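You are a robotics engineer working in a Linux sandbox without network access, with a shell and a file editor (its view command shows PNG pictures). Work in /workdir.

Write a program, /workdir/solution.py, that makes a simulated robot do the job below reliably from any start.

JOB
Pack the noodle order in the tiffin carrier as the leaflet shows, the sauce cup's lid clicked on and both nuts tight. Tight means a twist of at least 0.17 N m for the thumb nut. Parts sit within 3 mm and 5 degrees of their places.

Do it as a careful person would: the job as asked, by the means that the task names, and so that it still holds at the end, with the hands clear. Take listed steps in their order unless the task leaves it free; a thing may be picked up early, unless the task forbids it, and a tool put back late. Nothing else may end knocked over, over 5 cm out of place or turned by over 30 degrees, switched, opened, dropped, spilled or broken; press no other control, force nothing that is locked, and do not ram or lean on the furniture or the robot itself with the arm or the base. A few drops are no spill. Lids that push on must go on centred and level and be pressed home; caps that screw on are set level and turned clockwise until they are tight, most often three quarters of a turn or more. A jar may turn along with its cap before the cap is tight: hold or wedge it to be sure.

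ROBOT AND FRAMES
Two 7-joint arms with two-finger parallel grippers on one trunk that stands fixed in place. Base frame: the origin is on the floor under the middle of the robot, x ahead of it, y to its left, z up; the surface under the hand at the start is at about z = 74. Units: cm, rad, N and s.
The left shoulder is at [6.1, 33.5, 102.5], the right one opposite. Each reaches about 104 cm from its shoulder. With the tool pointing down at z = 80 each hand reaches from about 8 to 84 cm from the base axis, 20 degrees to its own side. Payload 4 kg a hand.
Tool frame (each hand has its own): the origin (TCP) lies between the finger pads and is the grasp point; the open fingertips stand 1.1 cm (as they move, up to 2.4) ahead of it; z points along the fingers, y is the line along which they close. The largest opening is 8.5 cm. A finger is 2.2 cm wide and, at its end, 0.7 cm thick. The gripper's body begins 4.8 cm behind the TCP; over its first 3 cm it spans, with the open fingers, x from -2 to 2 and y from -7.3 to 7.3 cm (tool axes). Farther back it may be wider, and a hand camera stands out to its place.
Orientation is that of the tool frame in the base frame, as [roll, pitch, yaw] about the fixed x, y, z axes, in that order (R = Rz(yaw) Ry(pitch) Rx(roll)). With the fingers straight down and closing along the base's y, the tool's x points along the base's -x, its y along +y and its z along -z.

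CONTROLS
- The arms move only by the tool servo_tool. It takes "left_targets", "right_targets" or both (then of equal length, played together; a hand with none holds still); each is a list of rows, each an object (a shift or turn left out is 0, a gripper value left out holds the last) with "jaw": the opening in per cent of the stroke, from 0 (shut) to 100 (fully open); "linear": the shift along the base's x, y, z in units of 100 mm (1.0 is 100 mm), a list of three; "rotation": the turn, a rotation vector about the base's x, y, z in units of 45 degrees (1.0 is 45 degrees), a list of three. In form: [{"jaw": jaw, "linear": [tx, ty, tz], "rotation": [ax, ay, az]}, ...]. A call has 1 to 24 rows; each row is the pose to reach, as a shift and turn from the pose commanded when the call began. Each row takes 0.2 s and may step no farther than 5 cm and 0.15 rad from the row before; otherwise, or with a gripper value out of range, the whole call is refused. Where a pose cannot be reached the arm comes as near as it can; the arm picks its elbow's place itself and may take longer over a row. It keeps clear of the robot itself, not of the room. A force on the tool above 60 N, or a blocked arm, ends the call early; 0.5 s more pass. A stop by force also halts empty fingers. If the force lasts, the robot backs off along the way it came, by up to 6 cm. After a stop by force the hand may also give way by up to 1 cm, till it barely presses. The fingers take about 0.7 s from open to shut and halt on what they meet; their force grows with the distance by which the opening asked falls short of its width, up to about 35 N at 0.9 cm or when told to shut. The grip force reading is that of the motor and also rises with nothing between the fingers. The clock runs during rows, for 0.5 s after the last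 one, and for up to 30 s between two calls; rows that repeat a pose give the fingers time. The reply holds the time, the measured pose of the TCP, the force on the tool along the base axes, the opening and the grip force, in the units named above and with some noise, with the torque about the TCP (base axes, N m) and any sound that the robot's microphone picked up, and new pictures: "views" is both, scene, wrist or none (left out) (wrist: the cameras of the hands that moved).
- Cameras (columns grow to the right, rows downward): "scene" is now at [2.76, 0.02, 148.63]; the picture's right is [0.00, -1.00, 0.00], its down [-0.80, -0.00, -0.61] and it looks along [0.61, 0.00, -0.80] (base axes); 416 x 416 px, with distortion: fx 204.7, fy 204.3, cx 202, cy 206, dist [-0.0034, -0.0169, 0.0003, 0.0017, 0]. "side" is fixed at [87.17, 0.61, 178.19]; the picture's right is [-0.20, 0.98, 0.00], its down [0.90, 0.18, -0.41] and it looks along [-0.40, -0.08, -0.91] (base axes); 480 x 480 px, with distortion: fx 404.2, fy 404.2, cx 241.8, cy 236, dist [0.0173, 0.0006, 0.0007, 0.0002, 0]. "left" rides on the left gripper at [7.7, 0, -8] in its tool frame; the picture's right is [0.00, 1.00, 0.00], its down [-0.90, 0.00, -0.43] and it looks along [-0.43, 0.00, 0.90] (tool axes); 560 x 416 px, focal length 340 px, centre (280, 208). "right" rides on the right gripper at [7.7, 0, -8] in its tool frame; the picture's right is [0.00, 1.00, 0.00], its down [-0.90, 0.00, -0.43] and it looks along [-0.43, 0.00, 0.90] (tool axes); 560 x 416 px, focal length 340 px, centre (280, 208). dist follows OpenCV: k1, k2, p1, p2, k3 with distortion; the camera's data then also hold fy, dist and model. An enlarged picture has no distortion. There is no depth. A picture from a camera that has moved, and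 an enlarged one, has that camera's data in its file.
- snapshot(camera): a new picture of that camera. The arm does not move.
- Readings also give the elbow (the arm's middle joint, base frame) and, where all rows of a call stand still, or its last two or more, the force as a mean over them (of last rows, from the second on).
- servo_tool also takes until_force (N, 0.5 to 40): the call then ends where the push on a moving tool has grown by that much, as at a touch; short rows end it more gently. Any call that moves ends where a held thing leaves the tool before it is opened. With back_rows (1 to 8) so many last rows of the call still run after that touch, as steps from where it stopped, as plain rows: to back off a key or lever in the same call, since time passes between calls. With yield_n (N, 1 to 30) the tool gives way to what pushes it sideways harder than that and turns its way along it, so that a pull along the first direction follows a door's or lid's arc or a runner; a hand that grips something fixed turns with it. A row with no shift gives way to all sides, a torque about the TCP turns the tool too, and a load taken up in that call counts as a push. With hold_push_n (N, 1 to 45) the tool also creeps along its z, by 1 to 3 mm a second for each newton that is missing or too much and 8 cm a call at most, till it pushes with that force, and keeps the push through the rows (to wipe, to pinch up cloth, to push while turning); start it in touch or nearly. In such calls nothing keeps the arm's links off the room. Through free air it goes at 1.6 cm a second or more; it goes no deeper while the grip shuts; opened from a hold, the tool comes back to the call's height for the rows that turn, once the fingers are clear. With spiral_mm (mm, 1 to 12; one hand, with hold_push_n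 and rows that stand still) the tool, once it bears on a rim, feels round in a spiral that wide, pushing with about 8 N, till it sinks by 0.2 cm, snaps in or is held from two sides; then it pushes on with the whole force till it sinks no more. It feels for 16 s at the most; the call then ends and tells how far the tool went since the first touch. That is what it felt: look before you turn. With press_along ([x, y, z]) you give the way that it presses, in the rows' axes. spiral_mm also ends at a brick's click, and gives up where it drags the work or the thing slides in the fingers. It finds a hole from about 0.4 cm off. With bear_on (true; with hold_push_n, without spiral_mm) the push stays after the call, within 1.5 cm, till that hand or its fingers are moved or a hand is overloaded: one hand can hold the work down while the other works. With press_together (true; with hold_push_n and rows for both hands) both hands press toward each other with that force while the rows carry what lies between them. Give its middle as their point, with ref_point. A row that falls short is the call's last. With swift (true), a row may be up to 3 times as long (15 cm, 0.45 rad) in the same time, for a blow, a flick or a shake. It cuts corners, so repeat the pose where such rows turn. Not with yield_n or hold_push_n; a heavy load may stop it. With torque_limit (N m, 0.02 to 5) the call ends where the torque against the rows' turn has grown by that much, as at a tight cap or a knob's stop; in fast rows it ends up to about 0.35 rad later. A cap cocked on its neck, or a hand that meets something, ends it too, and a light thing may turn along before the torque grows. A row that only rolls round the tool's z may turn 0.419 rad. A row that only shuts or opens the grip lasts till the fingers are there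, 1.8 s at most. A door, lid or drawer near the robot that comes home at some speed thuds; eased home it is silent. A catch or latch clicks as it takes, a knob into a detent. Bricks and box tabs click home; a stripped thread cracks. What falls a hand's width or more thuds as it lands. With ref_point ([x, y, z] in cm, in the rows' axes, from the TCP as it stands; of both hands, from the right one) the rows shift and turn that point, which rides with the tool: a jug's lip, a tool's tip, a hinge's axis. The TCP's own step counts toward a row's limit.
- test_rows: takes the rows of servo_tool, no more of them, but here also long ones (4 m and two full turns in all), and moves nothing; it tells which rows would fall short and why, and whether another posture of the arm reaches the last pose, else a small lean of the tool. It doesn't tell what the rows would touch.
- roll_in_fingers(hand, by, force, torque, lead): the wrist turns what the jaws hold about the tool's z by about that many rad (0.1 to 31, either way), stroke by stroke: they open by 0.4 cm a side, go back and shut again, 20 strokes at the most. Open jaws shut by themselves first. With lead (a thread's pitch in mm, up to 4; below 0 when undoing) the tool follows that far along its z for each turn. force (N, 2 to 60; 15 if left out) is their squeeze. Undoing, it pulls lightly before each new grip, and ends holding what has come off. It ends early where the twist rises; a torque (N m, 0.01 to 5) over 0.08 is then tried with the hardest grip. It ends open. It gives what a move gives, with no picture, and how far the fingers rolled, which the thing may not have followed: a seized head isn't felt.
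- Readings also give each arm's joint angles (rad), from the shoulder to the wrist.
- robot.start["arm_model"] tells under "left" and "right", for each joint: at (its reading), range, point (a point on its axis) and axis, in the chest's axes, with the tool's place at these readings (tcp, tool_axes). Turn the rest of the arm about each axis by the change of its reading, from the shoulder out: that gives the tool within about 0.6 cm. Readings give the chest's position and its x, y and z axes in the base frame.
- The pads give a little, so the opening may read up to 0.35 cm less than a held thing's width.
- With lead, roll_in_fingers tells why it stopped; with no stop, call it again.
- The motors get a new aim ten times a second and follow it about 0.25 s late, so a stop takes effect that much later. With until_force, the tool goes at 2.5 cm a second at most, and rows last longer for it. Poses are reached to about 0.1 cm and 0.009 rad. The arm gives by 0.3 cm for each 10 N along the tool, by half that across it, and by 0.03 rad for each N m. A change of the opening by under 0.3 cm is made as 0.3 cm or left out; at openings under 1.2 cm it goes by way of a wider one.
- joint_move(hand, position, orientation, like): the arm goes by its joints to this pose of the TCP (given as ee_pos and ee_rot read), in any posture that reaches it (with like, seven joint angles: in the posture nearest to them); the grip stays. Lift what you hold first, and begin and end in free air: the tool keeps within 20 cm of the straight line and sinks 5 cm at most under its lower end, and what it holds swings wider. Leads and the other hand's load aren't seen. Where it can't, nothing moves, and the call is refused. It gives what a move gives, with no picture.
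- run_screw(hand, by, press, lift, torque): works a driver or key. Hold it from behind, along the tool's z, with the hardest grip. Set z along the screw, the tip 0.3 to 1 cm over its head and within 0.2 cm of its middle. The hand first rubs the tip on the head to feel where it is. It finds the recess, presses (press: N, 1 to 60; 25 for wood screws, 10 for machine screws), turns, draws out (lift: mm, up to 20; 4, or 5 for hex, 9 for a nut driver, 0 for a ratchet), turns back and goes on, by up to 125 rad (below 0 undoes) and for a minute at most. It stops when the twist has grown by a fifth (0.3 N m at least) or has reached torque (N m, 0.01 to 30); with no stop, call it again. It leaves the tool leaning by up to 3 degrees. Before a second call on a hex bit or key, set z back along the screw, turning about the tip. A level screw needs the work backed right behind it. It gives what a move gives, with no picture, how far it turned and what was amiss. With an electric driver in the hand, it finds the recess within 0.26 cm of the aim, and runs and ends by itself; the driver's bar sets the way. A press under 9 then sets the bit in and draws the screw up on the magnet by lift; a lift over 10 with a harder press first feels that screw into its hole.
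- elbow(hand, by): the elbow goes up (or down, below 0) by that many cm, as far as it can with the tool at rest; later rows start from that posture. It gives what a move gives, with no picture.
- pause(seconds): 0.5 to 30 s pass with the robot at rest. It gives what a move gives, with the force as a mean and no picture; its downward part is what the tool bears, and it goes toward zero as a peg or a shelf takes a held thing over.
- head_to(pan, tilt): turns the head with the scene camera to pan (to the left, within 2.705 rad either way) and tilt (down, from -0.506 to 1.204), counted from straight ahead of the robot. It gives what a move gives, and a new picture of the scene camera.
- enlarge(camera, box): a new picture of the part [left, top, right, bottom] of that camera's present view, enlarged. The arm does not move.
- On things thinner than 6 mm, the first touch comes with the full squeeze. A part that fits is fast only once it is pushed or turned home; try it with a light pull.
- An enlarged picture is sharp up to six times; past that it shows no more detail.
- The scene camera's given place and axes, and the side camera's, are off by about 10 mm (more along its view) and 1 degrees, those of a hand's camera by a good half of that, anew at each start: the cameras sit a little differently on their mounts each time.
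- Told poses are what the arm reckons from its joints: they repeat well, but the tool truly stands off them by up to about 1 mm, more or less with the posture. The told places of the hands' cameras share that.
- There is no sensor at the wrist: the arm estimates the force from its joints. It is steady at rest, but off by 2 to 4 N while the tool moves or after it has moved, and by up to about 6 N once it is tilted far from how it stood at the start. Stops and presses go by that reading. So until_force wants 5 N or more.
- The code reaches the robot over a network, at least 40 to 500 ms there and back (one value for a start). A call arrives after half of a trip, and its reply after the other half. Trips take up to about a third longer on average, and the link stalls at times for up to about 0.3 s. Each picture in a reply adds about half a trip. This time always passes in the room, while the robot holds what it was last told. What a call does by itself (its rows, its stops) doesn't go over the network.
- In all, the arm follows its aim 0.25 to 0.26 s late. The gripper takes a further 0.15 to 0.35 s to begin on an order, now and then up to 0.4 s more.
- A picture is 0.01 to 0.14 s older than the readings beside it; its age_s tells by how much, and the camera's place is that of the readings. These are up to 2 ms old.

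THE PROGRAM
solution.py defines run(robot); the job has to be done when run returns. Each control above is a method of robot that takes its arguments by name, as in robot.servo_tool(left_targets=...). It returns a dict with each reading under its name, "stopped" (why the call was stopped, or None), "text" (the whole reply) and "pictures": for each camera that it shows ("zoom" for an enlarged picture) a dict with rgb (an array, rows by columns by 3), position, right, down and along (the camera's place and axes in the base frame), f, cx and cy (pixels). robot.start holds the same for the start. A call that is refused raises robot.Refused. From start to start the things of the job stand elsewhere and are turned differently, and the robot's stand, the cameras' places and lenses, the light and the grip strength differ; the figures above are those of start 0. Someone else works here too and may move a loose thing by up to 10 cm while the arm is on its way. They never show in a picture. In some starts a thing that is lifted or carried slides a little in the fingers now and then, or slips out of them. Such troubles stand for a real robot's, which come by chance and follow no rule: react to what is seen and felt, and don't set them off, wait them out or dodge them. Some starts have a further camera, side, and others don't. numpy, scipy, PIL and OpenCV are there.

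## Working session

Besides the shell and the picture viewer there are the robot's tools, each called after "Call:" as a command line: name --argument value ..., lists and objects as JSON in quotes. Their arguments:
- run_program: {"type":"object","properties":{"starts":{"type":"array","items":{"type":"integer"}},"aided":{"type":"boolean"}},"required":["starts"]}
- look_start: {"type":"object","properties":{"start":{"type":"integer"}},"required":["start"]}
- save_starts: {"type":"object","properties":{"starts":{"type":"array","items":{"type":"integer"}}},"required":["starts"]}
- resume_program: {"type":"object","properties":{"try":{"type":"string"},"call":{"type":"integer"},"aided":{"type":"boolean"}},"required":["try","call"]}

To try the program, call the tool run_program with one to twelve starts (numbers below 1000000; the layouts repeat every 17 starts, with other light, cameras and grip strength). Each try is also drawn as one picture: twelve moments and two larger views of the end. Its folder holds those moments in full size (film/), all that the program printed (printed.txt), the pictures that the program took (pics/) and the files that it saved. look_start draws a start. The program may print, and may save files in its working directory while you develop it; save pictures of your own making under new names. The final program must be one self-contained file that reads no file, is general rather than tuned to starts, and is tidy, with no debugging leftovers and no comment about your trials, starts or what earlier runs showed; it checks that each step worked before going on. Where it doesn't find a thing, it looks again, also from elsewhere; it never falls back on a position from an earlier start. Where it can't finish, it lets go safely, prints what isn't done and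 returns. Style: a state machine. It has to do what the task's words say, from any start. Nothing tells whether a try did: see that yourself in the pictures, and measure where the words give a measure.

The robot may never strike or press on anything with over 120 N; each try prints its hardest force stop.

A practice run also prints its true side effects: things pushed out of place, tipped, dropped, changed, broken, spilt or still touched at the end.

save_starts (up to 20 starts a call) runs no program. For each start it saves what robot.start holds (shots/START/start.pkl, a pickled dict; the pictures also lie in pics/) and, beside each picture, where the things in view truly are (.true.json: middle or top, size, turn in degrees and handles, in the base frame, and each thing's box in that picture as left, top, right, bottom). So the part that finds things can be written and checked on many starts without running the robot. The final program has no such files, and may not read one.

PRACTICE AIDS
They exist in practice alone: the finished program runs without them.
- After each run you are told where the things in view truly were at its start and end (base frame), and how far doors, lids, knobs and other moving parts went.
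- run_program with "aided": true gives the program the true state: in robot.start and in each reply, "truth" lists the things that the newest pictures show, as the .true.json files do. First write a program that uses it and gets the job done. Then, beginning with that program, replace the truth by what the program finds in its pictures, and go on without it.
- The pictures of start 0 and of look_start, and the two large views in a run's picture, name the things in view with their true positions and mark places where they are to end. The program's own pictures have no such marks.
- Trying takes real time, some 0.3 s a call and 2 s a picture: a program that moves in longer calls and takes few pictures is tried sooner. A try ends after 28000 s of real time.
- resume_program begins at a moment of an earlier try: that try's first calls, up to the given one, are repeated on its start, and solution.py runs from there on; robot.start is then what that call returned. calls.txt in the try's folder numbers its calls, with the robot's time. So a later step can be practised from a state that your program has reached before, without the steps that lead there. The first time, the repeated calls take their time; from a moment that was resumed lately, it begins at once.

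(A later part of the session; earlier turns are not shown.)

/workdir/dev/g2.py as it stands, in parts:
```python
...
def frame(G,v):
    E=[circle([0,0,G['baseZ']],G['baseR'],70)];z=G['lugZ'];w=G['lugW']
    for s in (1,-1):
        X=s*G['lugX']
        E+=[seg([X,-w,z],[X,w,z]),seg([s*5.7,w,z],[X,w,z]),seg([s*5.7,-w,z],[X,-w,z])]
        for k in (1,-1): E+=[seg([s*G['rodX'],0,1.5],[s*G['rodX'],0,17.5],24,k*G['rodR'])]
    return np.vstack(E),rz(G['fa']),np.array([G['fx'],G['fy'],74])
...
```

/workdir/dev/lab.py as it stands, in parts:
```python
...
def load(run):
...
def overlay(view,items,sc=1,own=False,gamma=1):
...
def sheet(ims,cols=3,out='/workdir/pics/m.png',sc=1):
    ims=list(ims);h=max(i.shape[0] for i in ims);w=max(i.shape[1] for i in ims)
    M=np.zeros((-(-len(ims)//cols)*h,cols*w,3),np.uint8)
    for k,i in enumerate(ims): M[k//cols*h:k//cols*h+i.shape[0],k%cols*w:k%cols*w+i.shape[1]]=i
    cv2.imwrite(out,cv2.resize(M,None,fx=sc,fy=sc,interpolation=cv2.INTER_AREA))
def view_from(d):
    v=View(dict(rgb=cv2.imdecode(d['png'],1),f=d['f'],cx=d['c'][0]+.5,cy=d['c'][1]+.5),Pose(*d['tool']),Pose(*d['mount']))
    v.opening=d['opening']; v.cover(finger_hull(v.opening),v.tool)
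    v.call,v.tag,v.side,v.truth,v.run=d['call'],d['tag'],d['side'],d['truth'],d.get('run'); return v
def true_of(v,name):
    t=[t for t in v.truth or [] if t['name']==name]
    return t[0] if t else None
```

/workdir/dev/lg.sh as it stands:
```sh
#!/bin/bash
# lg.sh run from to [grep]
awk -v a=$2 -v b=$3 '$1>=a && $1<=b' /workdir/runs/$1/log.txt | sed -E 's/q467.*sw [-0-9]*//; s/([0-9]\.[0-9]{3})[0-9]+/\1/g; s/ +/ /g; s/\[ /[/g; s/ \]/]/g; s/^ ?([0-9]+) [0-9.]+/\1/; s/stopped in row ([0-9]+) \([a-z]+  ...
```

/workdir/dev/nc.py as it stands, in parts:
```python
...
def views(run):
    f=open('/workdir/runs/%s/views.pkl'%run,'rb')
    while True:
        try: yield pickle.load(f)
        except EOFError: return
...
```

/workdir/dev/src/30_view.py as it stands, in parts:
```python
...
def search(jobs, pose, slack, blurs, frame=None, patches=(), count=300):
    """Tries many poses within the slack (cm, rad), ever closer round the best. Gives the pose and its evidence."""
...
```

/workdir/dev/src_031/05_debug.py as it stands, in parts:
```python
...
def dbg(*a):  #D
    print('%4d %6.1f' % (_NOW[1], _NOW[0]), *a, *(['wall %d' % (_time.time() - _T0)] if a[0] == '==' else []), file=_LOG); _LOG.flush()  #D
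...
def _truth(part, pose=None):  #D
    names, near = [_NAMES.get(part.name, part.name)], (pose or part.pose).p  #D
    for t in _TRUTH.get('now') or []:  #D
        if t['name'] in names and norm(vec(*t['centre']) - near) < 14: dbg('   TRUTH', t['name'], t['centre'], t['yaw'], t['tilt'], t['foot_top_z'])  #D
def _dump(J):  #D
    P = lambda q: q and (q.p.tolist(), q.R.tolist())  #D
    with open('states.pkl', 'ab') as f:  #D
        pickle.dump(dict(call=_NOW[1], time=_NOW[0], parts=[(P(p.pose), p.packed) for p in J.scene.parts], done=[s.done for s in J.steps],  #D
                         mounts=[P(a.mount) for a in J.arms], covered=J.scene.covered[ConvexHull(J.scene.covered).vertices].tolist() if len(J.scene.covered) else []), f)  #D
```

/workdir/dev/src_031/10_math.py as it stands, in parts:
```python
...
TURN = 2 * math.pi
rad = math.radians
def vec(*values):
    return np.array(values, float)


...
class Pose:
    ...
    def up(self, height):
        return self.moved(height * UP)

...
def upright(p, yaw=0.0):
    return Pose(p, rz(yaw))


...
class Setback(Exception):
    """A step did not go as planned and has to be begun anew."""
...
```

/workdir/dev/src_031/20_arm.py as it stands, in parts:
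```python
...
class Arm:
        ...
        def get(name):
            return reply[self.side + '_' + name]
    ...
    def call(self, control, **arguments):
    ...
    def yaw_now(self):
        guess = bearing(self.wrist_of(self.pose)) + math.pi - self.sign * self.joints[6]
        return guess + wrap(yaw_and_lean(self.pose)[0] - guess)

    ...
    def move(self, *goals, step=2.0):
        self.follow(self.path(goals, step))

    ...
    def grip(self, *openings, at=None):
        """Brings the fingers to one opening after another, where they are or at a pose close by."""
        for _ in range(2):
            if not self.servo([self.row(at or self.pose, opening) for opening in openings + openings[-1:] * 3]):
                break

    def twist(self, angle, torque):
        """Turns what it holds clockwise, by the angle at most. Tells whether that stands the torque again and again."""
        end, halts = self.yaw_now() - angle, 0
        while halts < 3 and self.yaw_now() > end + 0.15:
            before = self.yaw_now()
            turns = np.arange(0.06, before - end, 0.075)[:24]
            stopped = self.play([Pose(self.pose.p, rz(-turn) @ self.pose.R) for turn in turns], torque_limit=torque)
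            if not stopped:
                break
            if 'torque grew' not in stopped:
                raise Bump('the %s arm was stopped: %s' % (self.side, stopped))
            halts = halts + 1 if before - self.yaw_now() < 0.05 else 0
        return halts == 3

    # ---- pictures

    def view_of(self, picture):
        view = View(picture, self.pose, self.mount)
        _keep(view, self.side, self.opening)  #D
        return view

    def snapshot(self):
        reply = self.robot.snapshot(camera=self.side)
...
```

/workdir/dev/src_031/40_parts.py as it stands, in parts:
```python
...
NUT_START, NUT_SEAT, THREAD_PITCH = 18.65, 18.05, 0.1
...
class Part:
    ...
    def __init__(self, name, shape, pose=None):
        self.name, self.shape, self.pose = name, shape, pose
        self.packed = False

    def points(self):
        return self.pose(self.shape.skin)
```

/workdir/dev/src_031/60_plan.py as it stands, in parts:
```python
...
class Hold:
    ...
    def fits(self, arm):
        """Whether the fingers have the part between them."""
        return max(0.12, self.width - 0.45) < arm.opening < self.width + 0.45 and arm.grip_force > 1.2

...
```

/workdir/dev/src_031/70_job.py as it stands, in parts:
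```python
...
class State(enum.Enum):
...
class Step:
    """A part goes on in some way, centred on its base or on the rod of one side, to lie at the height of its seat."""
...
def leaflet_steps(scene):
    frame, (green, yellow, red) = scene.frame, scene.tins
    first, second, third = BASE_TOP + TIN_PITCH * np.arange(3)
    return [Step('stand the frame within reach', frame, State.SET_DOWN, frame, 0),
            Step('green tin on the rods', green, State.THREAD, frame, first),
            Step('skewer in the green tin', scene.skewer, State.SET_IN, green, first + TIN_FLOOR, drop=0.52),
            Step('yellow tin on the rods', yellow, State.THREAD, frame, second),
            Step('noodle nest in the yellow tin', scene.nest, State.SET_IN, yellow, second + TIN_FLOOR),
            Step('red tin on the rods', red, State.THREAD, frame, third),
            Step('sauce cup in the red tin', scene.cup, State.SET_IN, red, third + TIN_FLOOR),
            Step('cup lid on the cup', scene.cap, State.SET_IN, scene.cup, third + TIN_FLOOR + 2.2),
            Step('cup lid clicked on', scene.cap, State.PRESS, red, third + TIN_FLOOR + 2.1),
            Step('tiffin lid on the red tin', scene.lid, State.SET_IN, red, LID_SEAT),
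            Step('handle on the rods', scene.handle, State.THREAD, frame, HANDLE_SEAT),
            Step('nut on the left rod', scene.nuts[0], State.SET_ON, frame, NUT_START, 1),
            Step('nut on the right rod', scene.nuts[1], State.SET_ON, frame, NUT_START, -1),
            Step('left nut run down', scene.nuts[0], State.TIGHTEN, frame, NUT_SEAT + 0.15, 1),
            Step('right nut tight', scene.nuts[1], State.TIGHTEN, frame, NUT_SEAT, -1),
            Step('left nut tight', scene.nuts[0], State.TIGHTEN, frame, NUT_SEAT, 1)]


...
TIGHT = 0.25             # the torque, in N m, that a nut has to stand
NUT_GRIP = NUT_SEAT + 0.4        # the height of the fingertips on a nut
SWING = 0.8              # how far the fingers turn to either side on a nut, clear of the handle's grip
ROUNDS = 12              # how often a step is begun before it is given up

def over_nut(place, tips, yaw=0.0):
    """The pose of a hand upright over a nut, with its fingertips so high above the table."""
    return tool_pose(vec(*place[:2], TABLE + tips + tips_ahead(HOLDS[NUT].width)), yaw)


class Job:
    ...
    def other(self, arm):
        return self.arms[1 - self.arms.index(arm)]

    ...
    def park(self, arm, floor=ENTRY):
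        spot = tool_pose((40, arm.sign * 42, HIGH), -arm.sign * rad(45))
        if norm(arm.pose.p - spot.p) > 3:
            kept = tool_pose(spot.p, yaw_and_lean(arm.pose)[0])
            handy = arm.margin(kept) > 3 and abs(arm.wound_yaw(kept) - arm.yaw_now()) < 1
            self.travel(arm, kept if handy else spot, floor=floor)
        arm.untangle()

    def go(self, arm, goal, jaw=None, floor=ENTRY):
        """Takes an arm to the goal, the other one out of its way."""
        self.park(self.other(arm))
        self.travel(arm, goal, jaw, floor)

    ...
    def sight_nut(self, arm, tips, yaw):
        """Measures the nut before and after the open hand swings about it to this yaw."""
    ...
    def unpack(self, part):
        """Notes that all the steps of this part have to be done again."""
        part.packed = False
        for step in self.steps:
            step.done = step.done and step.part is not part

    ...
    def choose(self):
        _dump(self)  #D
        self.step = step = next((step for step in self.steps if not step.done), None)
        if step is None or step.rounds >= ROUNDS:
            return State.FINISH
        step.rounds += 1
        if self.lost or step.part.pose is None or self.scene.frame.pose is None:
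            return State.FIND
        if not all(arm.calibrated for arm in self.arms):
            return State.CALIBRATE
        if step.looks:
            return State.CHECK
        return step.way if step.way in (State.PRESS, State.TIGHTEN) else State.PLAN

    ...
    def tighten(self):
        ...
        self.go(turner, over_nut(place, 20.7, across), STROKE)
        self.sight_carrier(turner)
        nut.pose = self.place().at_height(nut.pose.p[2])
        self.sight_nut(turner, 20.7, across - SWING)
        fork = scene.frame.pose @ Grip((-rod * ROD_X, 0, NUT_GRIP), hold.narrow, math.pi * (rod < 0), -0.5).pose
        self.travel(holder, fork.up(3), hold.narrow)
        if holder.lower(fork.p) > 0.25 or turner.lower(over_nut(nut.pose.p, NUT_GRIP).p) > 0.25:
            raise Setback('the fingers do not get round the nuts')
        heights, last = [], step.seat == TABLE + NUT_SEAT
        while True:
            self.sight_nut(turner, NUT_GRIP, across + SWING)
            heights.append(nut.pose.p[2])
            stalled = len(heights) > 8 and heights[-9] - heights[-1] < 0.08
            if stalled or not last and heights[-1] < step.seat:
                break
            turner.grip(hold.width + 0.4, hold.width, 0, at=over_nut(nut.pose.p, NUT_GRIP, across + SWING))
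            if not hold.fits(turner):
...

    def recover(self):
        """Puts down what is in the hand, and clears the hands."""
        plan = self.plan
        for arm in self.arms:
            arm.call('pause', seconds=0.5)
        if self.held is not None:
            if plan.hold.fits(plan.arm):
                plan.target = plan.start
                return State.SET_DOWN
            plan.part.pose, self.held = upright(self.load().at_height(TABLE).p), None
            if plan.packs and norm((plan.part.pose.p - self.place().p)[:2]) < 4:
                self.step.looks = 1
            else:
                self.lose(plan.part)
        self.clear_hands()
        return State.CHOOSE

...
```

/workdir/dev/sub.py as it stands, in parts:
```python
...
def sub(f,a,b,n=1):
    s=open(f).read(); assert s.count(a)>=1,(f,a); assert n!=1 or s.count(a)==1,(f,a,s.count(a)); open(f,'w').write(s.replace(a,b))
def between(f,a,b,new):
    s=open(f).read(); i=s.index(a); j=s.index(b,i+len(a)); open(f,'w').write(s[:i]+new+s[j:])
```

```bash
cd /workdir; cp -r dev/src dev/src_035; cat /tmp/sub.py; cat > /tmp/e.py <<'EOF'
from sub import *
between('20_arm.py', '    def twist(self', '    # ---- pictures', '''    def twist(self, angle, pitch, torque):
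        """Screws down what it holds by one stroke and lets go. Gives the turn made and whether the torque was met."""
        before = self.yaw_now()
        reply = self.call('roll_in_fingers', hand=self.side, by=angle, force=40, lead=10 * pitch, torque=torque)
        firm = bool(re.search('stopped:.*(torque asked for|turns too hard)', reply['text']))
        if not firm and 'stopped:' in reply['text']:
            raise Setback('the %s hand could not finish its twist' % self.side)
        return before - self.yaw_now(), firm

''')
sub('40_parts.py', '''        self.packed = False

    def points''', '''        self.packed = False
        self.screwed = 0.0       # how far a nut has been turned down its rod

    def points''')
sub('70_job.py', '''            Step('left nut run down', scene.nuts[0], State.TIGHTEN, frame, NUT_SEAT + 0.15, 1),
            Step('right nut tight', scene.nuts[1], State.TIGHTEN, frame, NUT_SEAT, -1),
            Step('left nut tight', scene.nuts[0], State.TIGHTEN, frame, NUT_SEAT, 1)]''',
'''            Step('left nut tight', scene.nuts[0], State.TIGHTEN, frame, NUT_SEAT, 1),
            Step('right nut tight', scene.nuts[1], State.TIGHTEN, frame, NUT_SEAT, -1)]''')
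sub('70_job.py', '''ROUNDS = 12 ''', '''FREE_RUN, LONGEST_RUN = 4.9 * TURN, 8 * TURN         # how far a nut turns before it can bear, and at the most
LEAD = 0.7 * TURN        # how far one nut may get ahead of the other without tipping the tins
ROUNDS = 12 ''')
sub('70_job.py', "        part.packed = False\n        for step", "        part.packed, part.screwed = False, 0.0\n        for step")
sub('70_job.py', '''        self.step = step = next((step for step in self.steps if not step.done), None)
''', '''        """Takes the first open step; of the nuts, the one that lags behind."""
        undone = [step for step in self.steps if not step.done]
        self.step = step = min(undone, key=lambda step: step.part.screwed, default=None)
''')
sub('70_job.py', '''        _dump(self)  #D
        """Takes the first open step; of the nuts, the one that lags behind."""
''', '''        """Takes the first open step; of the nuts, the one that lags behind."""
        _dump(self)  #D
''')
between('70_job.py', "        heights, last = []", "    def recover(self)", '''        ahead = [other.part.screwed + LEAD for other in self.steps[-2:] if other is not step and not other.done]
        limit, halts = max(FREE_RUN, min(ahead + [LONGEST_RUN])), 0
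        while halts < (2 if nut.screwed > FREE_RUN - LEAD else 4) and (halts or nut.screwed < limit):
            self.sight_nut(turner, NUT_GRIP, across + SWING)
            turner.grip(hold.width + 0.4, hold.width, 0, at=over_nut(nut.pose.p, NUT_GRIP, across + SWING))
            if not hold.fits(turner):
                raise Setback('the fingers have missed the nut')
            turn, firm = turner.twist(2 * SWING - 0.05, THREAD_PITCH, TIGHT)
            nut.screwed, halts = nut.screwed + turn, halts + 1 if firm else 0
            dbg('   screwed %.0f' % math.degrees(nut.screwed), halts, '%.3f' % nut.pose.p[2])  #D
        for arm in (turner, holder):
            arm.move(arm.pose.up(2.5))
        self.park(holder)
        _truth(nut)  #D
        _truth(scene.frame, scene.frame.pose.up(9))  #D
        step.done = bool(halts) or nut.screwed >= LONGEST_RUN
        if nut.pose.p[2] > step.seat + 0.35:
            step.flaw = 'it has not gone down to its seat'
        else:
            step.flaw = 'it could not be felt to hold' if step.done and not halts else None
        return State.CHOOSE

''')
sub('05_debug.py', "parts=[(P(p.pose), p.packed) for p in J.scene.parts],", "parts=[(P(p.pose), p.packed) for p in J.scene.parts], screwed=[n.screwed for n in J.scene.nuts],")
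EOF
cd dev/src; ../py /tmp/e.py; sed -n '/def tighten/,/def recover/p' 70_job.py
```

```text
import os
os.chdir('/workdir/dev/src')
def sub(f,a,b,n=1):
    s=open(f).read(); assert s.count(a)>=1,(f,a); assert n!=1 or s.count(a)==1,(f,a,s.count(a)); open(f,'w').write(s.replace(a,b))
def between(f,a,b,new):
    s=open(f).read(); i=s.index(a); j=s.index(b,i+len(a)); open(f,'w').write(s[:i]+new+s[j:])
    def tighten(self):
        """Screws a nut down. The other hand's open fingers stand round the other nut, so that the carrier can't turn."""
        step, scene, nut = self.step, self.scene, self.step.part
        turner, holder = self.arms[::step.side]
        hold, rod, place = HOLDS[NUT], scene.rod(step.side), self.place().p
        across = max((scene.frame.pose.yaw + flip for flip in EITHER_WAY),
                     key=lambda yaw: min(turner.margin(over_nut(place, 19, yaw + s * SWING)) for s in SIDES))
        self.go(turner, over_nut(place, 20.7, across), STROKE)
        self.sight_carrier(turner)
        nut.pose = self.place().at_height(nut.pose.p[2])
        self.sight_nut(turner, 20.7, across - SWING)
        fork = scene.frame.pose @ Grip((-rod * ROD_X, 0, NUT_GRIP), hold.narrow, math.pi * (rod < 0), -0.5).pose
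        self.travel(holder, fork.up(3), hold.narrow)
        if holder.lower(fork.p) > 0.25 or turner.lower(over_nut(nut.pose.p, NUT_GRIP).p) > 0.25:
            raise Setback('the fingers do not get round the nuts')
        ahead = [other.part.screwed + LEAD for other in self.steps[-2:] if other is not step and not other.done]
        limit, halts = max(FREE_RUN, min(ahead + [LONGEST_RUN])), 0
        while halts < (2 if nut.screwed > FREE_RUN - LEAD else 4) and (halts or nut.screwed < limit):
            self.sight_nut(turner, NUT_GRIP, across + SWING)
            turner.grip(hold.width + 0.4, hold.width, 0, at=over_nut(nut.pose.p, NUT_GRIP, across + SWING))
            if not hold.fits(turner):
                raise Setback('the fingers have missed the nut')
            turn, firm = turner.twist(2 * SWING - 0.05, THREAD_PITCH, TIGHT)
            nut.screwed, halts = nut.screwed + turn, halts + 1 if firm else 0
            dbg('   screwed %.0f' % math.degrees(nut.screwed), halts, '%.3f' % nut.pose.p[2])  #D
        for arm in (turner, holder):
            arm.move(arm.pose.up(2.5))
        self.park(holder)
        _truth(nut)  #D
        _truth(scene.frame, scene.frame.pose.up(9))  #D
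        step.done = bool(halts) or nut.screwed >= LONGEST_RUN
        if nut.pose.p[2] > step.seat + 0.35:
            step.flaw = 'it has not gone down to its seat'
        else:
            step.flaw = 'it could not be felt to hold' if step.done and not halts else None
        return State.CHOOSE

    def recover(self):
```

```bash
cd /workdir; dev/lg.sh 031_start45 92 146 | cut -c1-210 | grep -v " servo\| elbow" | head -70; cat dev/lab.py
```

```text
92 l [52.63 -0.92 99.03] yaw -90.6 F [-0.9 -1.3 -0.7] op 8.51 0.0 
93 match 0.90 <57.80 -0.96 74.97 yaw 89.2 tilt 0.3> moved [0.03 0. 0.14] [0.28 -0.1 -0.06]
93 TRUTH green tin [57.8, -1.0, 77.4] -91.0 0 [74.8, 80.0]
93 ERROR green tin <0.00 -0.03 0.14 yaw -0.1 tilt 0.3> base <57.77 -0.96 74.00 yaw -90.7 tilt 0.0>
93 TRUTH tiffin frame [57.8, -1.0, 83.6] 89.0 0 [74.0, 93.3]
93 plan right packs <44.83 -10.18 74.77 yaw 96.7 tilt 2.8> -> <57.80 -0.96 76.05 yaw 89.3 tilt 0.0> lean 0 4.9
93 == SIGHT skewer
94 l [39.94 42.07 105.99] yaw -90.6 F [0.2 -1. -0.9] op 8.51 0.0 
95 r [57.83 -0.94 97.86] yaw 107.6 F [-1.3 -0.1 -0.7] op 8.51 0.0 
96 match 0.81 <57.70 -0.98 74.00 yaw -91.4 tilt 0.0> moved [-0.08 -0.02 -0.] [-0. -0. -0.71]
96 TRUTH tiffin frame [57.8, -1.0, 83.6] 89.0 0 [74.0, 93.3]
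97 match 0.67 <57.75 -1.02 74.97 yaw 88.4 tilt 0.3> moved [0.03 -0.04 -0.] [0. 0. -0.09]
97 match 0.75 <57.73 -1.05 74.97 yaw 89.2 tilt 0.3> moved [0. -0.07 -0.] [-0. -0. 0.67]
97 TRUTH green tin [57.8, -1.0, 77.4] -91.0 0 [74.8, 80.0]
97 == TAKE skewer
98 r [44.74 -9.94 80.2] yaw 115.3 F [-0.5 0.6 0.9] op 4.93 0.1 
99 match 0.82 <44.68 -10.22 74.79 yaw 96.4 tilt 0.5> moved [-0.15 -0.04 0.02] [3.28 0.38 -0.3]
99 TRUTH meatball skewer [44.7, -10.1, 76.1] 97.0 0 [74.8, 77.4]
100 r [44.72 -10.27 80.44] yaw 114.5 F [-0.1 0.2 1.2] op 4.93 0.0 
101 r [44.71 -10.27 78.] yaw 114.5 F [0.6 0.9 1.4] op 4.93 0.1 
102 r [44.7 -10.27 78.05] yaw 114.5 F [0.55 0.96 1.59] op 2.93 2.1 S7 the held thing left the tool; the commanded pose is now the measured one
103 r [44.7 -10.27 78.05] yaw 114.5 F [0.52 0.98 1.48] op 2.55 0.9 
104 r [44.7 -10.28 78.07] yaw 114.5 F [0.5 0.97 1.59] op 2.4 3.7 S7 the held thing left the tool; the commanded pose is now the measured one
105 r [44.69 -10.28 78.08] yaw 114.5 F [0.48 0.93 1.57] op 2.44 1.7 S7 the held thing left the tool; the commanded pose is now the measured one
106 r [44.75 -10.29 80.08] yaw 114.6 F [-0.2 -0.1 1.2] op 2.4 3.0 
106 == SET_IN skewer
107 r [57.69 -1.02 97.91] yaw 107.0 F [-1.4 0.5 0.8] op 2.4 3.2 
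108 match 0.69 <57.62 -0.62 94.27 yaw 88.7 tilt 4.1> moved [-0.05 0.37 -0.35] [3.93 1.2 0.06]
108 match 0.76 <57.54 -0.43 94.05 yaw 87.9 tilt 7.8> moved [-0.14 0.56 -0.56] [7.42 2.3 -0.64]
108 TRUTH meatball skewer [57.7, -0.9, 95.9] 89.0 1 [94.6, 97.3]
109 guard 0.81 [-0.02 -0.02 0.] 217
109 aim <57.75 -1.02 76.05 yaw 88.6 tilt 0.0> askew 0.072 gap 0.42
110 r [57.77 -1.16 82.19] yaw 106.6 F [-2.1 -0.2 0.1] op 2.4 3.6 
111 r [57.66 -1.21 79.71] yaw 106.6 F [-1.3 0.9 -0.4] op 2.4 3.2 
111 load at <57.68 -1.06 76.05 yaw 88.3 tilt 0.1> wanted 76.05
112 r [57.67 -1.21 79.73] yaw 106.6 F [-1.26 1.01 -0.08] op 3.56 0.0 
113 r [57.67 -1.24 82.11] yaw 106.6 F [-1.6 0.2 0.6] op 3.56 0.1 
113 == CHECK skewer
114 r [57.75 -1.01 97.9] yaw 107.1 F [-1.1 0.2 -0.2] op 8.51 0.1 
115 match 0.43 <57.69 -1.22 75.53 yaw 89.3 tilt 0.0> moved [-0.06 -0.2 -0.] [-0. 0. 0.69]
115 match 0.42 <57.67 -1.47 75.53 yaw 89.5 tilt 0.0> moved [-0.08 -0.45 0.] [-0. 0. 0.96]
115 TRUTH meatball skewer [57.7, -1.3, 76.8] 88.0 0 [75.5, 78.1]
115 SETBACK the frame is not where it was
115 == RECOVER skewer
116 l pause [40.01 42.02 105.96] yaw -90.6 F [-2.19 -0.37 -0.27] op 8.51 0.0 
117 r pause [57.75 -1. 97.88] yaw 107.1 F [-1.03 0.1 -0.18] op 8.51 0.0 
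118 r [39.98 -42. 106.02] yaw 107.1 F [-1.5 0.5 1.6] op 8.51 0.2 
118 == FIND skewer
119 r [59.42 -7.19 105.44] yaw 104.8 F [-1.1 2. 1.8] op 8.51 0.1 
121 r [56.67 -0.62 105.46] yaw -146.4 F [-1.4 0.1 -0.3] op 8.51 0.1 
122 r [54.48 4.59 105.43] yaw -60.2 F [-2.47 -0.5 0.61] op 8.51 0.0 
123 candidate frame <57.72 -1.02 74.00 yaw 88.4 tilt 0.0> 0.63 
123 == CHECK skewer
124 r [54.62 1.06 101.31] yaw -164.2 F [-1.1 0.9 0.8] op 8.51 0.1 
125 r [54.94 -1.89 97.97] yaw 106.9 F [-0.8 0.6 1.3] op 8.51 0.0 
126 match 0.46 <57.58 -1.38 75.53 yaw 88.1 tilt 0.0> moved [-0.2 -0.32 -0.] [0. 0. -0.24]
126 match 0.45 <57.58 -1.38 75.53 yaw 88.1 tilt 0.0> moved [-0.2 -0.32 0.] [-0. -0. -0.27]
126 TRUTH meatball skewer [57.7, -1.3, 76.8] 88.0 0 [75.5, 78.1]
126 ERROR skewer <-0.30 0.14 -0.00 yaw -0.2 tilt 0.0> base <57.72 -1.09 74.97 yaw 88.3 tilt 0.3>
126 TRUTH green tin [57.8, -1.0, 77.4] -91.0 0 [74.8, 80.0]
126 == CORRECT skewer
127 r [57.58 -1.47 97.95] yaw 106.4 F [-2.3 -0.2 1.3] op 3.56 0.1 
128 r [57.55 -1.32 82.42] yaw 106.5 F [-1.2 0.3 0.8] op 3.56 0.0 
129 r [57.65 -1.33 79.3] yaw 106.5 F [-1.1 0.3 1.] op 3.56 0.0 
130 r [57.67 -1.34 79.34] yaw 106.5 F [-1.19 0.3 0.94] op 2.44 0.1 
131 r [57.67 -1.34 79.34] yaw 106.5 F [-1.18 0.32 0.93] op 2.31 0.1 
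132 r [57.67 -1.34 79.34] yaw 106.5 F [-1.17 0.32 0.95] op 3.52 0.0 
133 r [57.61 -1.36 81.72] yaw 106.5 F [-1.7 0. -0.6] op 3.52 0.1 
133 == CHECK skewer
134 r [57.69 -1.12 97.92] yaw 106.4 F [-0.3 0.2 1.5] op 8.51 0.1 
# offline access to the sources: from lab import *
import glob,pickle,os,sys
_src=''.join(open(f).read() for f in sorted(glob.glob('/workdir/dev/src/*.py')) if '05_debug' not in f)
QUIET=[False]
def dbg(*a):
    if not QUIET[0]: print(*a)
_TAG=['']
def _truth(*a): pass
open('/tmp/all_src.py','w').write(_src)
exec(compile(_src,'/tmp/all_src.py','exec'))
np.set_printoptions(precision=3,suppress=True,linewidth=170)
def load(run):
    path=glob.glob('/workdir/runs/%s*/views.pkl'%run)[0] if not os.path.exists(run) else run
    out=[]
    with open(path,'rb') as f:
        while True:
            try: d=pickle.load(f)
            except EOFError: break
            v=View(dict(rgb=cv2.imdecode(d['png'],1),f=d['f'],cx=d['c'][0]+.5,cy=d['c'][1]+.5),Pose(*d['tool']),Pose(*d['mount']) if 'mount' in d else CAMERA)
            v.opening=d['opening']
            if d['tag']!='pads': v.cover(finger_hull(v.opening),v.tool)
            v.call,v.tag,v.side,v.truth=d['call'],d['tag'],d['side'],d['truth'];out.append(v)
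    return out
def overlay(view,items,sc=1,own=False,gamma=1):
    im=cv2.resize(view.rgb[...,::-1].copy(),None,fx=sc,fy=sc,interpolation=cv2.INTER_CUBIC)
    if gamma!=1: im=(255*(im/255.)**gamma).astype('uint8')
    if own: im[cv2.resize(view.clear,None,fx=sc,fy=sc)<.5,2]=110
    for outline,pose in items:
        t=Trace(outline,pose,view,.05)
        for p,pol in zip(t.pixels,t.polarity):
            cv2.circle(im,tuple((((p+.5)*sc-.5)*16).astype(int)),14,{0:(255,0,255),1:(0,255,0),-1:(255,255,0)}[int(pol)],-1,cv2.LINE_AA,4)
    cv2.putText(im,'%s %s'%(getattr(view,'call',''),getattr(view,'tag','')),(3,14),0,.45,(0,255,255),1)
    return im
def sheet(ims,cols=3,out='/workdir/pics/m.png',sc=1):
    ims=list(ims);h=max(i.shape[0] for i in ims);w=max(i.shape[1] for i in ims)
    M=np.zeros((-(-len(ims)//cols)*h,cols*w,3),np.uint8)
    for k,i in enumerate(ims): M[k//cols*h:k//cols*h+i.shape[0],k%cols*w:k%cols*w+i.shape[1]]=i
    cv2.imwrite(out,cv2.resize(M,None,fx=sc,fy=sc,interpolation=cv2.INTER_AREA))
def view_from(d):
    v=View(dict(rgb=cv2.imdecode(d['png'],1),f=d['f'],cx=d['c'][0]+.5,cy=d['c'][1]+.5),Pose(*d['tool']),Pose(*d['mount']))
    v.opening=d['opening']; v.cover(finger_hull(v.opening),v.tool)
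    v.call,v.tag,v.side,v.truth,v.run=d['call'],d['tag'],d['side'],d['truth'],d.get('run'); return v
def true_of(v,name):
    t=[t for t in v.truth or [] if t['name']==name]
    return t[0] if t else None
```

```bash
cd /workdir/dev; cat > /tmp/v.py <<'EOF'
from lab import *
V={v.call:v for v in load('031_start45')}
ims=[]
for c in (99,108,115,126):
    v=V[c]; t=true_of(v,'meatball skewer'); print(c,t)
    p=upright(vec(*t['centre'][:2],t['foot_top_z'][0]),rad(t['yaw']))
    ims.append(overlay(v,[(skewer_outline,p)] if c in(108,115) else [],1))
sheet(ims,2)
EOF
./py /tmp/v.py; cat src/30_view.py
```

```text
99 {'name': 'meatball skewer', 'centre': [44.7, -10.1, 76.1], 'size': [9.2, 2.6, 2.6], 'yaw': 97.0, 'tilt': 0, 'foot_top_z': [74.8, 77.4]}
108 {'name': 'meatball skewer', 'centre': [57.7, -0.9, 95.9], 'size': [9.2, 2.6, 2.6], 'yaw': 89.0, 'tilt': 1, 'foot_top_z': [94.6, 97.3]}
115 {'name': 'meatball skewer', 'centre': [57.7, -1.3, 76.8], 'size': [9.2, 2.6, 2.6], 'yaw': 88.0, 'tilt': 0, 'foot_top_z': [75.5, 78.1]}
126 {'name': 'meatball skewer', 'centre': [57.7, -1.3, 76.8], 'size': [9.2, 2.6, 2.6], 'yaw': 88.0, 'tilt': 0, 'foot_top_z': [75.5, 78.1]}


# ---------------------------------------------------------------- pictures

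class View:
    """A picture of a hand's camera, with the pose of that hand."""

    def __init__(self, picture, tool, mount):
        self.rgb = np.ascontiguousarray(picture['rgb'])
        self.f, self.centre = picture['f'], vec(picture['cx'], picture['cy']) - 0.5
        self.tool, self.mount = tool, mount
        self.log = cv2.GaussianBlur(np.log(self.rgb.astype(np.float32) + 25), (0, 0), 0.7)
        self.maps = {}
        self.clear = np.pad(np.ones(np.array(self.rgb.shape[:2]) - 6, np.float32), 3)

    @property
    def camera(self):
        return self.tool @ self.mount

    def pixels(self, local):
        return self.centre + self.f * local[..., :2] / np.maximum(local[..., 2:], 0.5)

    def project(self, points):
        return self.pixels(self.camera.inv()(points))

    def sample(self, image, pixels):
        return cv2.remap(image, pixels.astype(np.float32), None, cv2.INTER_LINEAR)

    def shows(self, points):
        return self.sample(self.clear, self.project(points)[None])[0] > 0.5

    def cover(self, hull, pose):
        """Leaves out the part of the picture that this hull fills."""
        for row in hull:
            corners = self.project(pose(skin_of([row + vec(0, 0, 0, 0.08, 0.08, 0.08, 0)], 1.5 if row[6] else 20)))
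            cv2.fillConvexPoly(self.clear, cv2.convexHull(corners.round().astype(np.int32)), 0)
        self.maps = {}
        return self

    def blended(self, weights):
        """This view in a blend of its colours that sets a food off as a light patch without texture."""
        view, blend = copy.copy(self), cv2.GaussianBlur(self.log @ np.float32(weights), (0, 0), 0.7)
        blend = np.minimum(blend - np.percentile(blend, 25), 0.4)
        view.log, view.maps = np.dstack([blend] * 3).astype(np.float32), {}
        return view

    def grain(self, blur):
        """Which way the edges run at each pixel, as a doubled angle, spread over about so many pixels."""
        level = round(2 * math.log2(max(blur, 1)))
        if level not in self.maps:
            dx, dy = (cv2.Sobel(self.log, -1, a, b, scale=1 / 8) for a, b in ((1, 0), (0, 1)))
            xx, yy, xy = (dx * dx).sum(2), (dy * dy).sum(2), (dx * dy).sum(2)
            grain = np.dstack([xx - yy, 2 * xy]) * (self.clear / (xx + yy + 0.025 ** 2))[..., None]
            spread = 2 ** (level / 2)
            self.maps[level] = cv2.GaussianBlur(grain, (0, 0), spread) * math.hypot(1, spread / 1.5)
        return self.maps[level]

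    def tone(self):
        """Red over green, blue over green and brightness at each pixel, compared with the table's."""
        if 'tone' not in self.maps:
            red, green, blue = cv2.split(self.log)
            tone = np.dstack([red - green, blue - green, green])
            table = TABLETOP[self.shows(TABLETOP)]
            samples = self.sample(tone, self.project(table)[None])[0] if len(table) > 20 else tone[self.clear > 0]
            self.maps['tone'] = tone - np.median(samples, axis=0)
        return self.maps['tone']

    def likeness(self, colour, pixels):
        """How much these pixels are of the colour, and which of them show."""
        (middle, spread), shown = COLOURS[colour], self.sample(self.clear, pixels)
        unlike = (abs(self.sample(self.tone(), pixels) - middle) / spread).max(2)
        return np.array([np.clip((1.6 - unlike) / 0.6, 0, 1) * shown, shown])

    def contrast(self, pixels, normals, polarity, offsets):
        """The strength of an edge at these offsets, half a pixel apart, along each normal."""
        steps = np.r_[offsets[0] - 0.5, offsets, offsets[-1] + 0.5]
        centres = pixels[:, None] + steps[:, None] * normals[:, None]
        along = 1.5 * np.c_[-normals[:, 1], normals[:, 0]][:, None]
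        profile = sum(self.sample(self.log, centres + k * along) for k in (-1, 0, 1)) / 3
        slope = profile[:, 2:] - profile[:, :-2]
        wrong = (polarity[:, None] * slope.sum(2) < 0) | (self.sample(self.clear, centres[:, 1:-1]) < 1)
        return np.where(wrong, 0, np.linalg.norm(slope, axis=2))


def nudged(pose, frame, step):
    """The pose after a step: a shift along and a turn about the frame's axes."""
    turn = turned(frame.R @ step[3:])
    return Pose(frame(step[:3]) + turn @ (pose.p - frame.p), turn @ pose.R)


def lattice(extent, spacing, *directions):
    """Steps that shift along the directions, up to the extent either way."""
    ticks = np.arange(-extent, extent + spacing / 2, spacing)
    shifts = np.array(list(itertools.product(ticks, repeat=len(directions)))) @ np.array(directions)
    return np.c_[shifts, 0 * shifts]


def evidence(jobs, pose, steps, blur, frame=None, patches=()):
    """How well the views bear a thing out at each of these steps from the pose, give or take blur (cm).

    jobs holds pairs of an outline and a view, patches pairs of points on the thing and their colour.
    """
    frame = frame or Pose(pose.p)
    turns = frame.R @ Rotation.from_rotvec(steps[:, 3:]).as_matrix() @ frame.R.T
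    axes, origins = turns @ pose.R, frame(steps[:, :3]) + turns @ (pose.p - frame.p)
    total, weight = np.zeros(len(steps)), np.full(len(steps), 0.3)
    for outline, view in jobs:
        camera = view.camera
        edges = outline(pose.inv()(camera.p))
        seen_at = camera.inv()(origins)
        extent = np.linalg.norm(edges[:, :3], axis=1).max()
        near = (abs(seen_at[:, :2]) - extent < (seen_at[:, 2:] + extent) * FIELD).all(1)
        if not near.any():
            continue
        into_camera, seen_at = axes[near].transpose(0, 2, 1) @ camera.R, seen_at[near, None]
        points, tangents = edges[:, :3] @ into_camera + seen_at, edges[:, 3:6] @ into_camera
        u, v = np.moveaxis(unit(tangents[..., :2] * points[..., 2:] - points[..., :2] * tangents[..., 2:]), 2, 0)
        pixels = view.pixels(points)
        grain = view.sample(view.grain(blur * view.f / max(5, np.median(points[:, 0, 2]))), pixels)
        clear = view.sample(view.clear, pixels)
        share = clear.mean(1)
        score = (np.minimum(grain[..., 0] * (v * v - u * u) - 2 * grain[..., 1] * u * v, 1) * clear).mean(1)
        for spots, colour in patches:
            like, shown = view.likeness(colour, view.pixels(spots @ into_camera + seen_at)).mean(2)
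            score = np.maximum(score, 0) * (0.1 + 0.9 * like / np.maximum(shown, 0.3))
        total[near] += score * share
        weight[near] += share ** 2
    return total / weight


def search(jobs, pose, slack, blurs, frame=None, patches=(), count=300):
    """Tries many poses within the slack (cm, rad), ever closer round the best. Gives the pose and its evidence."""
    frame = frame or Pose(pose.p)
    slack = np.maximum(vec(*slack), 1e-7)
    dice = np.random.default_rng(0)
    best, spread, score = np.zeros(6), slack, np.zeros(1)
    for blur in blurs:
        steps = best + spread * np.r_[np.zeros((1, 6)), dice.normal(size=(count, 6))]
        score = evidence(jobs, pose, steps, blur, frame, patches)
        order = np.argsort(0.01 * ((steps / slack) ** 2).sum(1) - score)
        best, score = steps[order[0]], score[order[0]]
        spread = 0.3 * spread + 0.7 * np.sqrt(((steps[order[1:count // 20]] - best) ** 2).mean(0))
    return nudged(pose, frame, best), float(score)


class Trace:
    """An outline laid over a view, each sample matched to the likeliest edge within reach (cm)."""

    def __init__(self, outline, pose, view, reach):
        camera = view.camera
        edges = outline(pose.inv()(camera.p))
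        edges = edges[view.shows(pose(edges[:, :3]))]
        self.view, self.points, self.polarity = view, pose(edges[:, :3]), edges[:, 6]
        self.pixels = view.project(self.points)
        if len(edges):
            outward = np.cross(self.points - camera.p, edges[:, 3:6] @ pose.R.T) @ camera.R
            outward /= np.linalg.norm(outward[:, :2], axis=1, keepdims=True)
            scale = view.f / camera.inv()(self.points)[:, 2]
            span = reach * float(np.median(scale)) + 1.5
            self.gain = scale[:, None] * outward @ camera.R.T
            self.miss, strength = self.match(outward[:, :2], span)
            self.trust = np.clip((strength - 0.012) / 0.05, 0, 1)
            self.spread = np.full(len(edges), max(0.6, span / 5))
            self.borne_out = (abs(self.miss) < 0.8 + 0.02 * scale) & (strength > 0.03)

    def match(self, normals, span):
        offsets = np.arange(-math.ceil(span), math.ceil(span) + 0.1, 0.5)
        strength = self.view.contrast(self.pixels, normals, self.polarity, offsets)
        middle = strength[:, 1:-1]
        peaks = np.where((middle >= strength[:, :-2]) & (middle > strength[:, 2:]), middle, 0)
        best = (np.sqrt(peaks) * np.exp(-(offsets[1:-1] / span) ** 2)).argmax(1)
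        before, top, after = (strength[np.arange(len(best)), best + k] for k in range(3))
        shift = 0.25 * (before - after) / np.minimum(before - 2 * top + after, -1e-6)
        return offsets[best + 1] + np.clip(shift, -0.5, 0.5), peaks[np.arange(len(best)), best]

    def rows(self, frame):
        """How far each sample moves in the picture for a step in the frame's axes."""
        return np.c_[self.gain @ frame.R, np.cross(self.points - frame.p, self.gain) @ frame.R]


def traces_of(jobs, pose, reach):
    traces = [Trace(outline, pose, view, reach) for outline, view in jobs]
    return [trace for trace in traces if len(trace.points) > 3]


def support(traces):
    """The share of the samples that lies on edges."""
    return float(np.concatenate([t.borne_out for t in traces]).mean()) if traces else 0.0


def robust_step(traces, rows, slack, so_far):
    """The change of the unknowns that brings most samples onto their edges."""
    rows, slack = np.vstack(rows), np.maximum(vec(*slack), 1e-7)
    miss, trust, spread = (np.concatenate([getattr(t, name) for t in traces]) for name in ('miss', 'trust', 'spread'))
    step = np.zeros(len(slack))
    for softness in (3, 2, 1, 1, 1):
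        weight = trust / (1 + ((miss - rows @ step) / (softness * spread)) ** 2) ** 2 / (2 * spread) ** 2
        step = np.linalg.solve(rows.T @ (rows * weight[:, None]) + np.diag(slack ** -2),
                               rows.T @ (weight * miss) - so_far / slack ** 2)
    return step


def fit(jobs, pose, slack, reaches, frame=None):
    """Draws a thing's outlines onto the edges nearby. Gives the pose and its support."""
    frame = frame or Pose(pose.p)
    so_far, traces = np.zeros(6), []
    for reach in reaches:
        traces = traces_of(jobs, pose, reach)
        if traces:
            step = robust_step(traces, [t.rows(frame) for t in traces], slack, so_far)
            pose, frame, so_far = nudged(pose, frame, step), frame.moved(frame.R @ step[:3]), so_far + step
    return pose, support(traces)
```

View /workdir/pics/m.png

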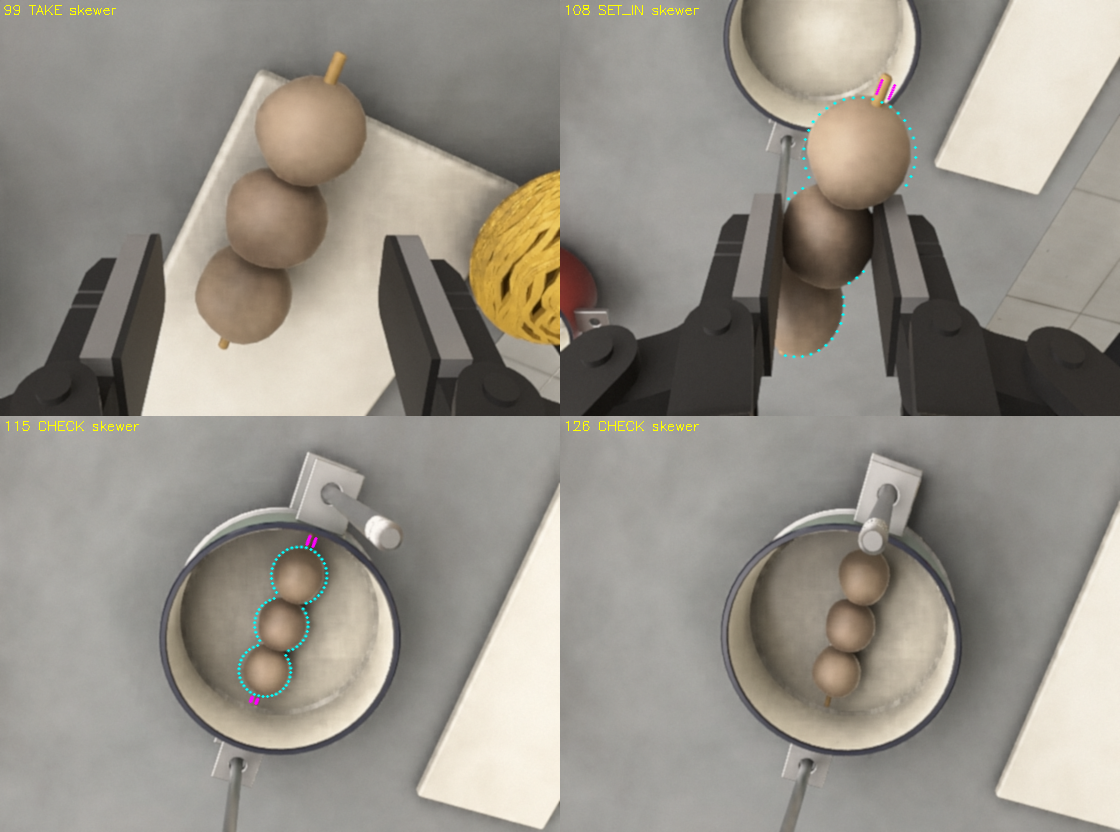

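```bash
cd /workdir/dev; cat > /tmp/v.py <<'EOF'
from lab import *
import pickle
D=[]
for path in sorted(glob.glob('/workdir/runs/0[23][0189]_start*/views.pkl')):
    run=path.split('/')[-2]
    with open(path,'rb') as f:
        while True:
            try: d=pickle.load(f)
            except EOFError: break
            if d['tag'].endswith('skewer') and d['tag'].split()[0] in('TAKE','SET_IN','CHECK') and d['f']>345 and d.get('truth') and 'mount' in d:
                d['run']=run; D.append(d)
pickle.dump(D,open('/workdir/dev/skewer_views.pkl','wb'))
from collections import Counter
print(len(D),Counter(d['tag'] for d in D))
S={}
for d in D:
    t=[t for t in d['truth'] if t['name']=='meatball skewer']
    if t: S.setdefault(d['run'],set()).add(tuple(t[0]['size']))
print(Counter(str(v) for v in S.values()))
EOF
./py /tmp/v.py; grep -h "^ *[0-9]* *[0-9.]* . servo" /dev/null; for r in ../runs/031_start*; do echo -n "${r#../runs/} L$(( ${r##*start} % 17 )) "; awk '/== TAKE skewer/{f=1} /== SET_IN skewer/{if(f){print s; exit}} f&&/ op 2\./{match($0,/ op [0-9.]+ [0-9.]+/); s=s substr($0,RSTART+3,RLENGTH-3) ";"}' $r/log.txt; done
```

```text
104 Counter({'CHECK skewer': 44, 'TAKE skewer': 31, 'SET_IN skewer': 29})
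Counter({'{(9.2, 2.6, 2.6)}': 29})
031_start35 L1  2.62 3.1; 2.62 4.1;
031_start36 L2  2.64 4.6; 2.53 7.7; 2.53 7.6;
031_start37 L3  2.64 1.9; 2.59 3.0;
031_start39 L5  2.65 2.6; 2.65 3.5;
031_start42 L8  2.74 5.0; 2.74 5.1;
031_start43 L9  2.55 1.4; 2.55 0.2; 2.51 7.9; 2.47 7.1;
031_start44 L10  2.62 3.0; 2.62 3.0;
031_start45 L11  2.93 2.1; 2.55 0.9; 2.4 3.7; 2.44 1.7; 2.4 3.0;
031_start46 L12  2.63 3.0; 2.63 2.7;
031_start48 L14  2.64 4.6; 2.64 2.8;
031_start49 L15  2.64 4.3; 2.56 10.9; 2.56 10.3;
031_start51 L0  2.56 4.3; 2.56 1.1; 2.52 6.1; 2.52 6.3;
```

```bash
cd /workdir/dev; cat > /tmp/v.py <<'EOF'
from lab import *
import pickle
D=pickle.load(open('/workdir/dev/skewer_views.pkl','rb'))
seen=set();ims=[]
for d in D:
    L=int(d['run'].split('start')[1])%17
    if d['tag'].startswith('TAKE') and L not in seen:
        seen.add(L); v=view_from(d); t=true_of(v,'meatball skewer')
        p=upright(vec(*t['centre'][:2],t['foot_top_z'][0]),rad(t['yaw']))
        v.tag='L%d'%L
        im=overlay(v,[(skewer_outline,p)],1); ims.append(im[:400,130:430])
        cv2.putText(ims[-1],d['run'][4:]+' L%d'%L,(3,14),0,.45,(0,255,255),1)
sheet(ims,6,sc=.85)
EOF
./py /tmp/v.py
```

```text
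(no output)
```

View /workdir/pics/m.png

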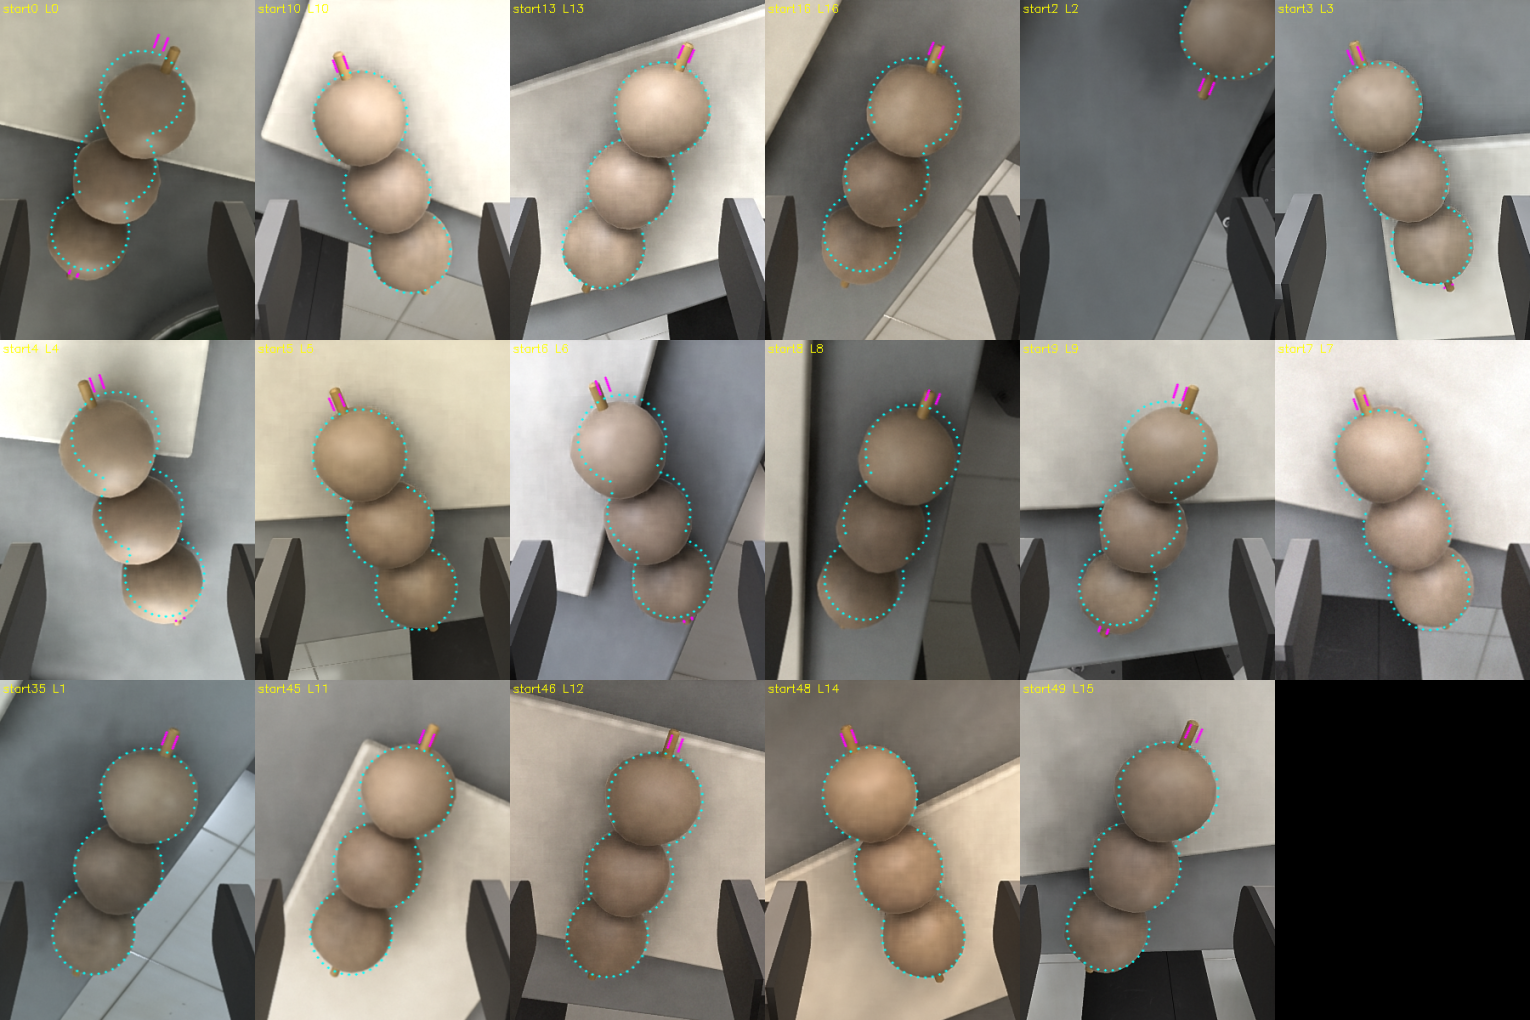

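```bash
cd /workdir/dev; cat > /tmp/v.py <<'EOF'
from lab import *
import pickle
D=pickle.load(open('/workdir/dev/skewer_views.pkl','rb'))
ims=[]
for tag in ('SET_IN','CHECK'):
  seen=set()
  for d in D:
    if d['run'][:3]=='031' and d['tag'].startswith(tag) and d['run'] not in seen:
        seen.add(d['run']); v=view_from(d); t=true_of(v,'meatball skewer')
        p=upright(vec(*t['centre'][:2],t['foot_top_z'][0]),rad(t['yaw']))
        im=overlay(v,[(skewer_outline,p)],1); ims.append(im[40:370,160:400] if tag=='SET_IN' else cv2.resize(im[90:310,200:360],None,fx=1.5,fy=1.5))
        cv2.putText(ims[-1],d['run'][4:],(3,14),0,.45,(0,255,255),1)
sheet(ims,6,sc=1)
EOF
./py /tmp/v.py; ls ../runs/031_start45; grep -n "" ../runs/031_start45/calls.txt | sed -n 100,108p
```

```text
calls.txt
film
film.png
log.txt
pics
printed.txt
solution.py
states.pkl
views.pkl
100:100 217.9 s servo_tool
101:101 220.0 s servo_tool
102:102 223.2 s servo_tool
103:103 226.0 s servo_tool
104:104 229.7 s servo_tool
105:105 232.5 s servo_tool
106:106 234.1 s servo_tool
107:107 237.0 s servo_tool
108:108 237.4 s enlarge
```

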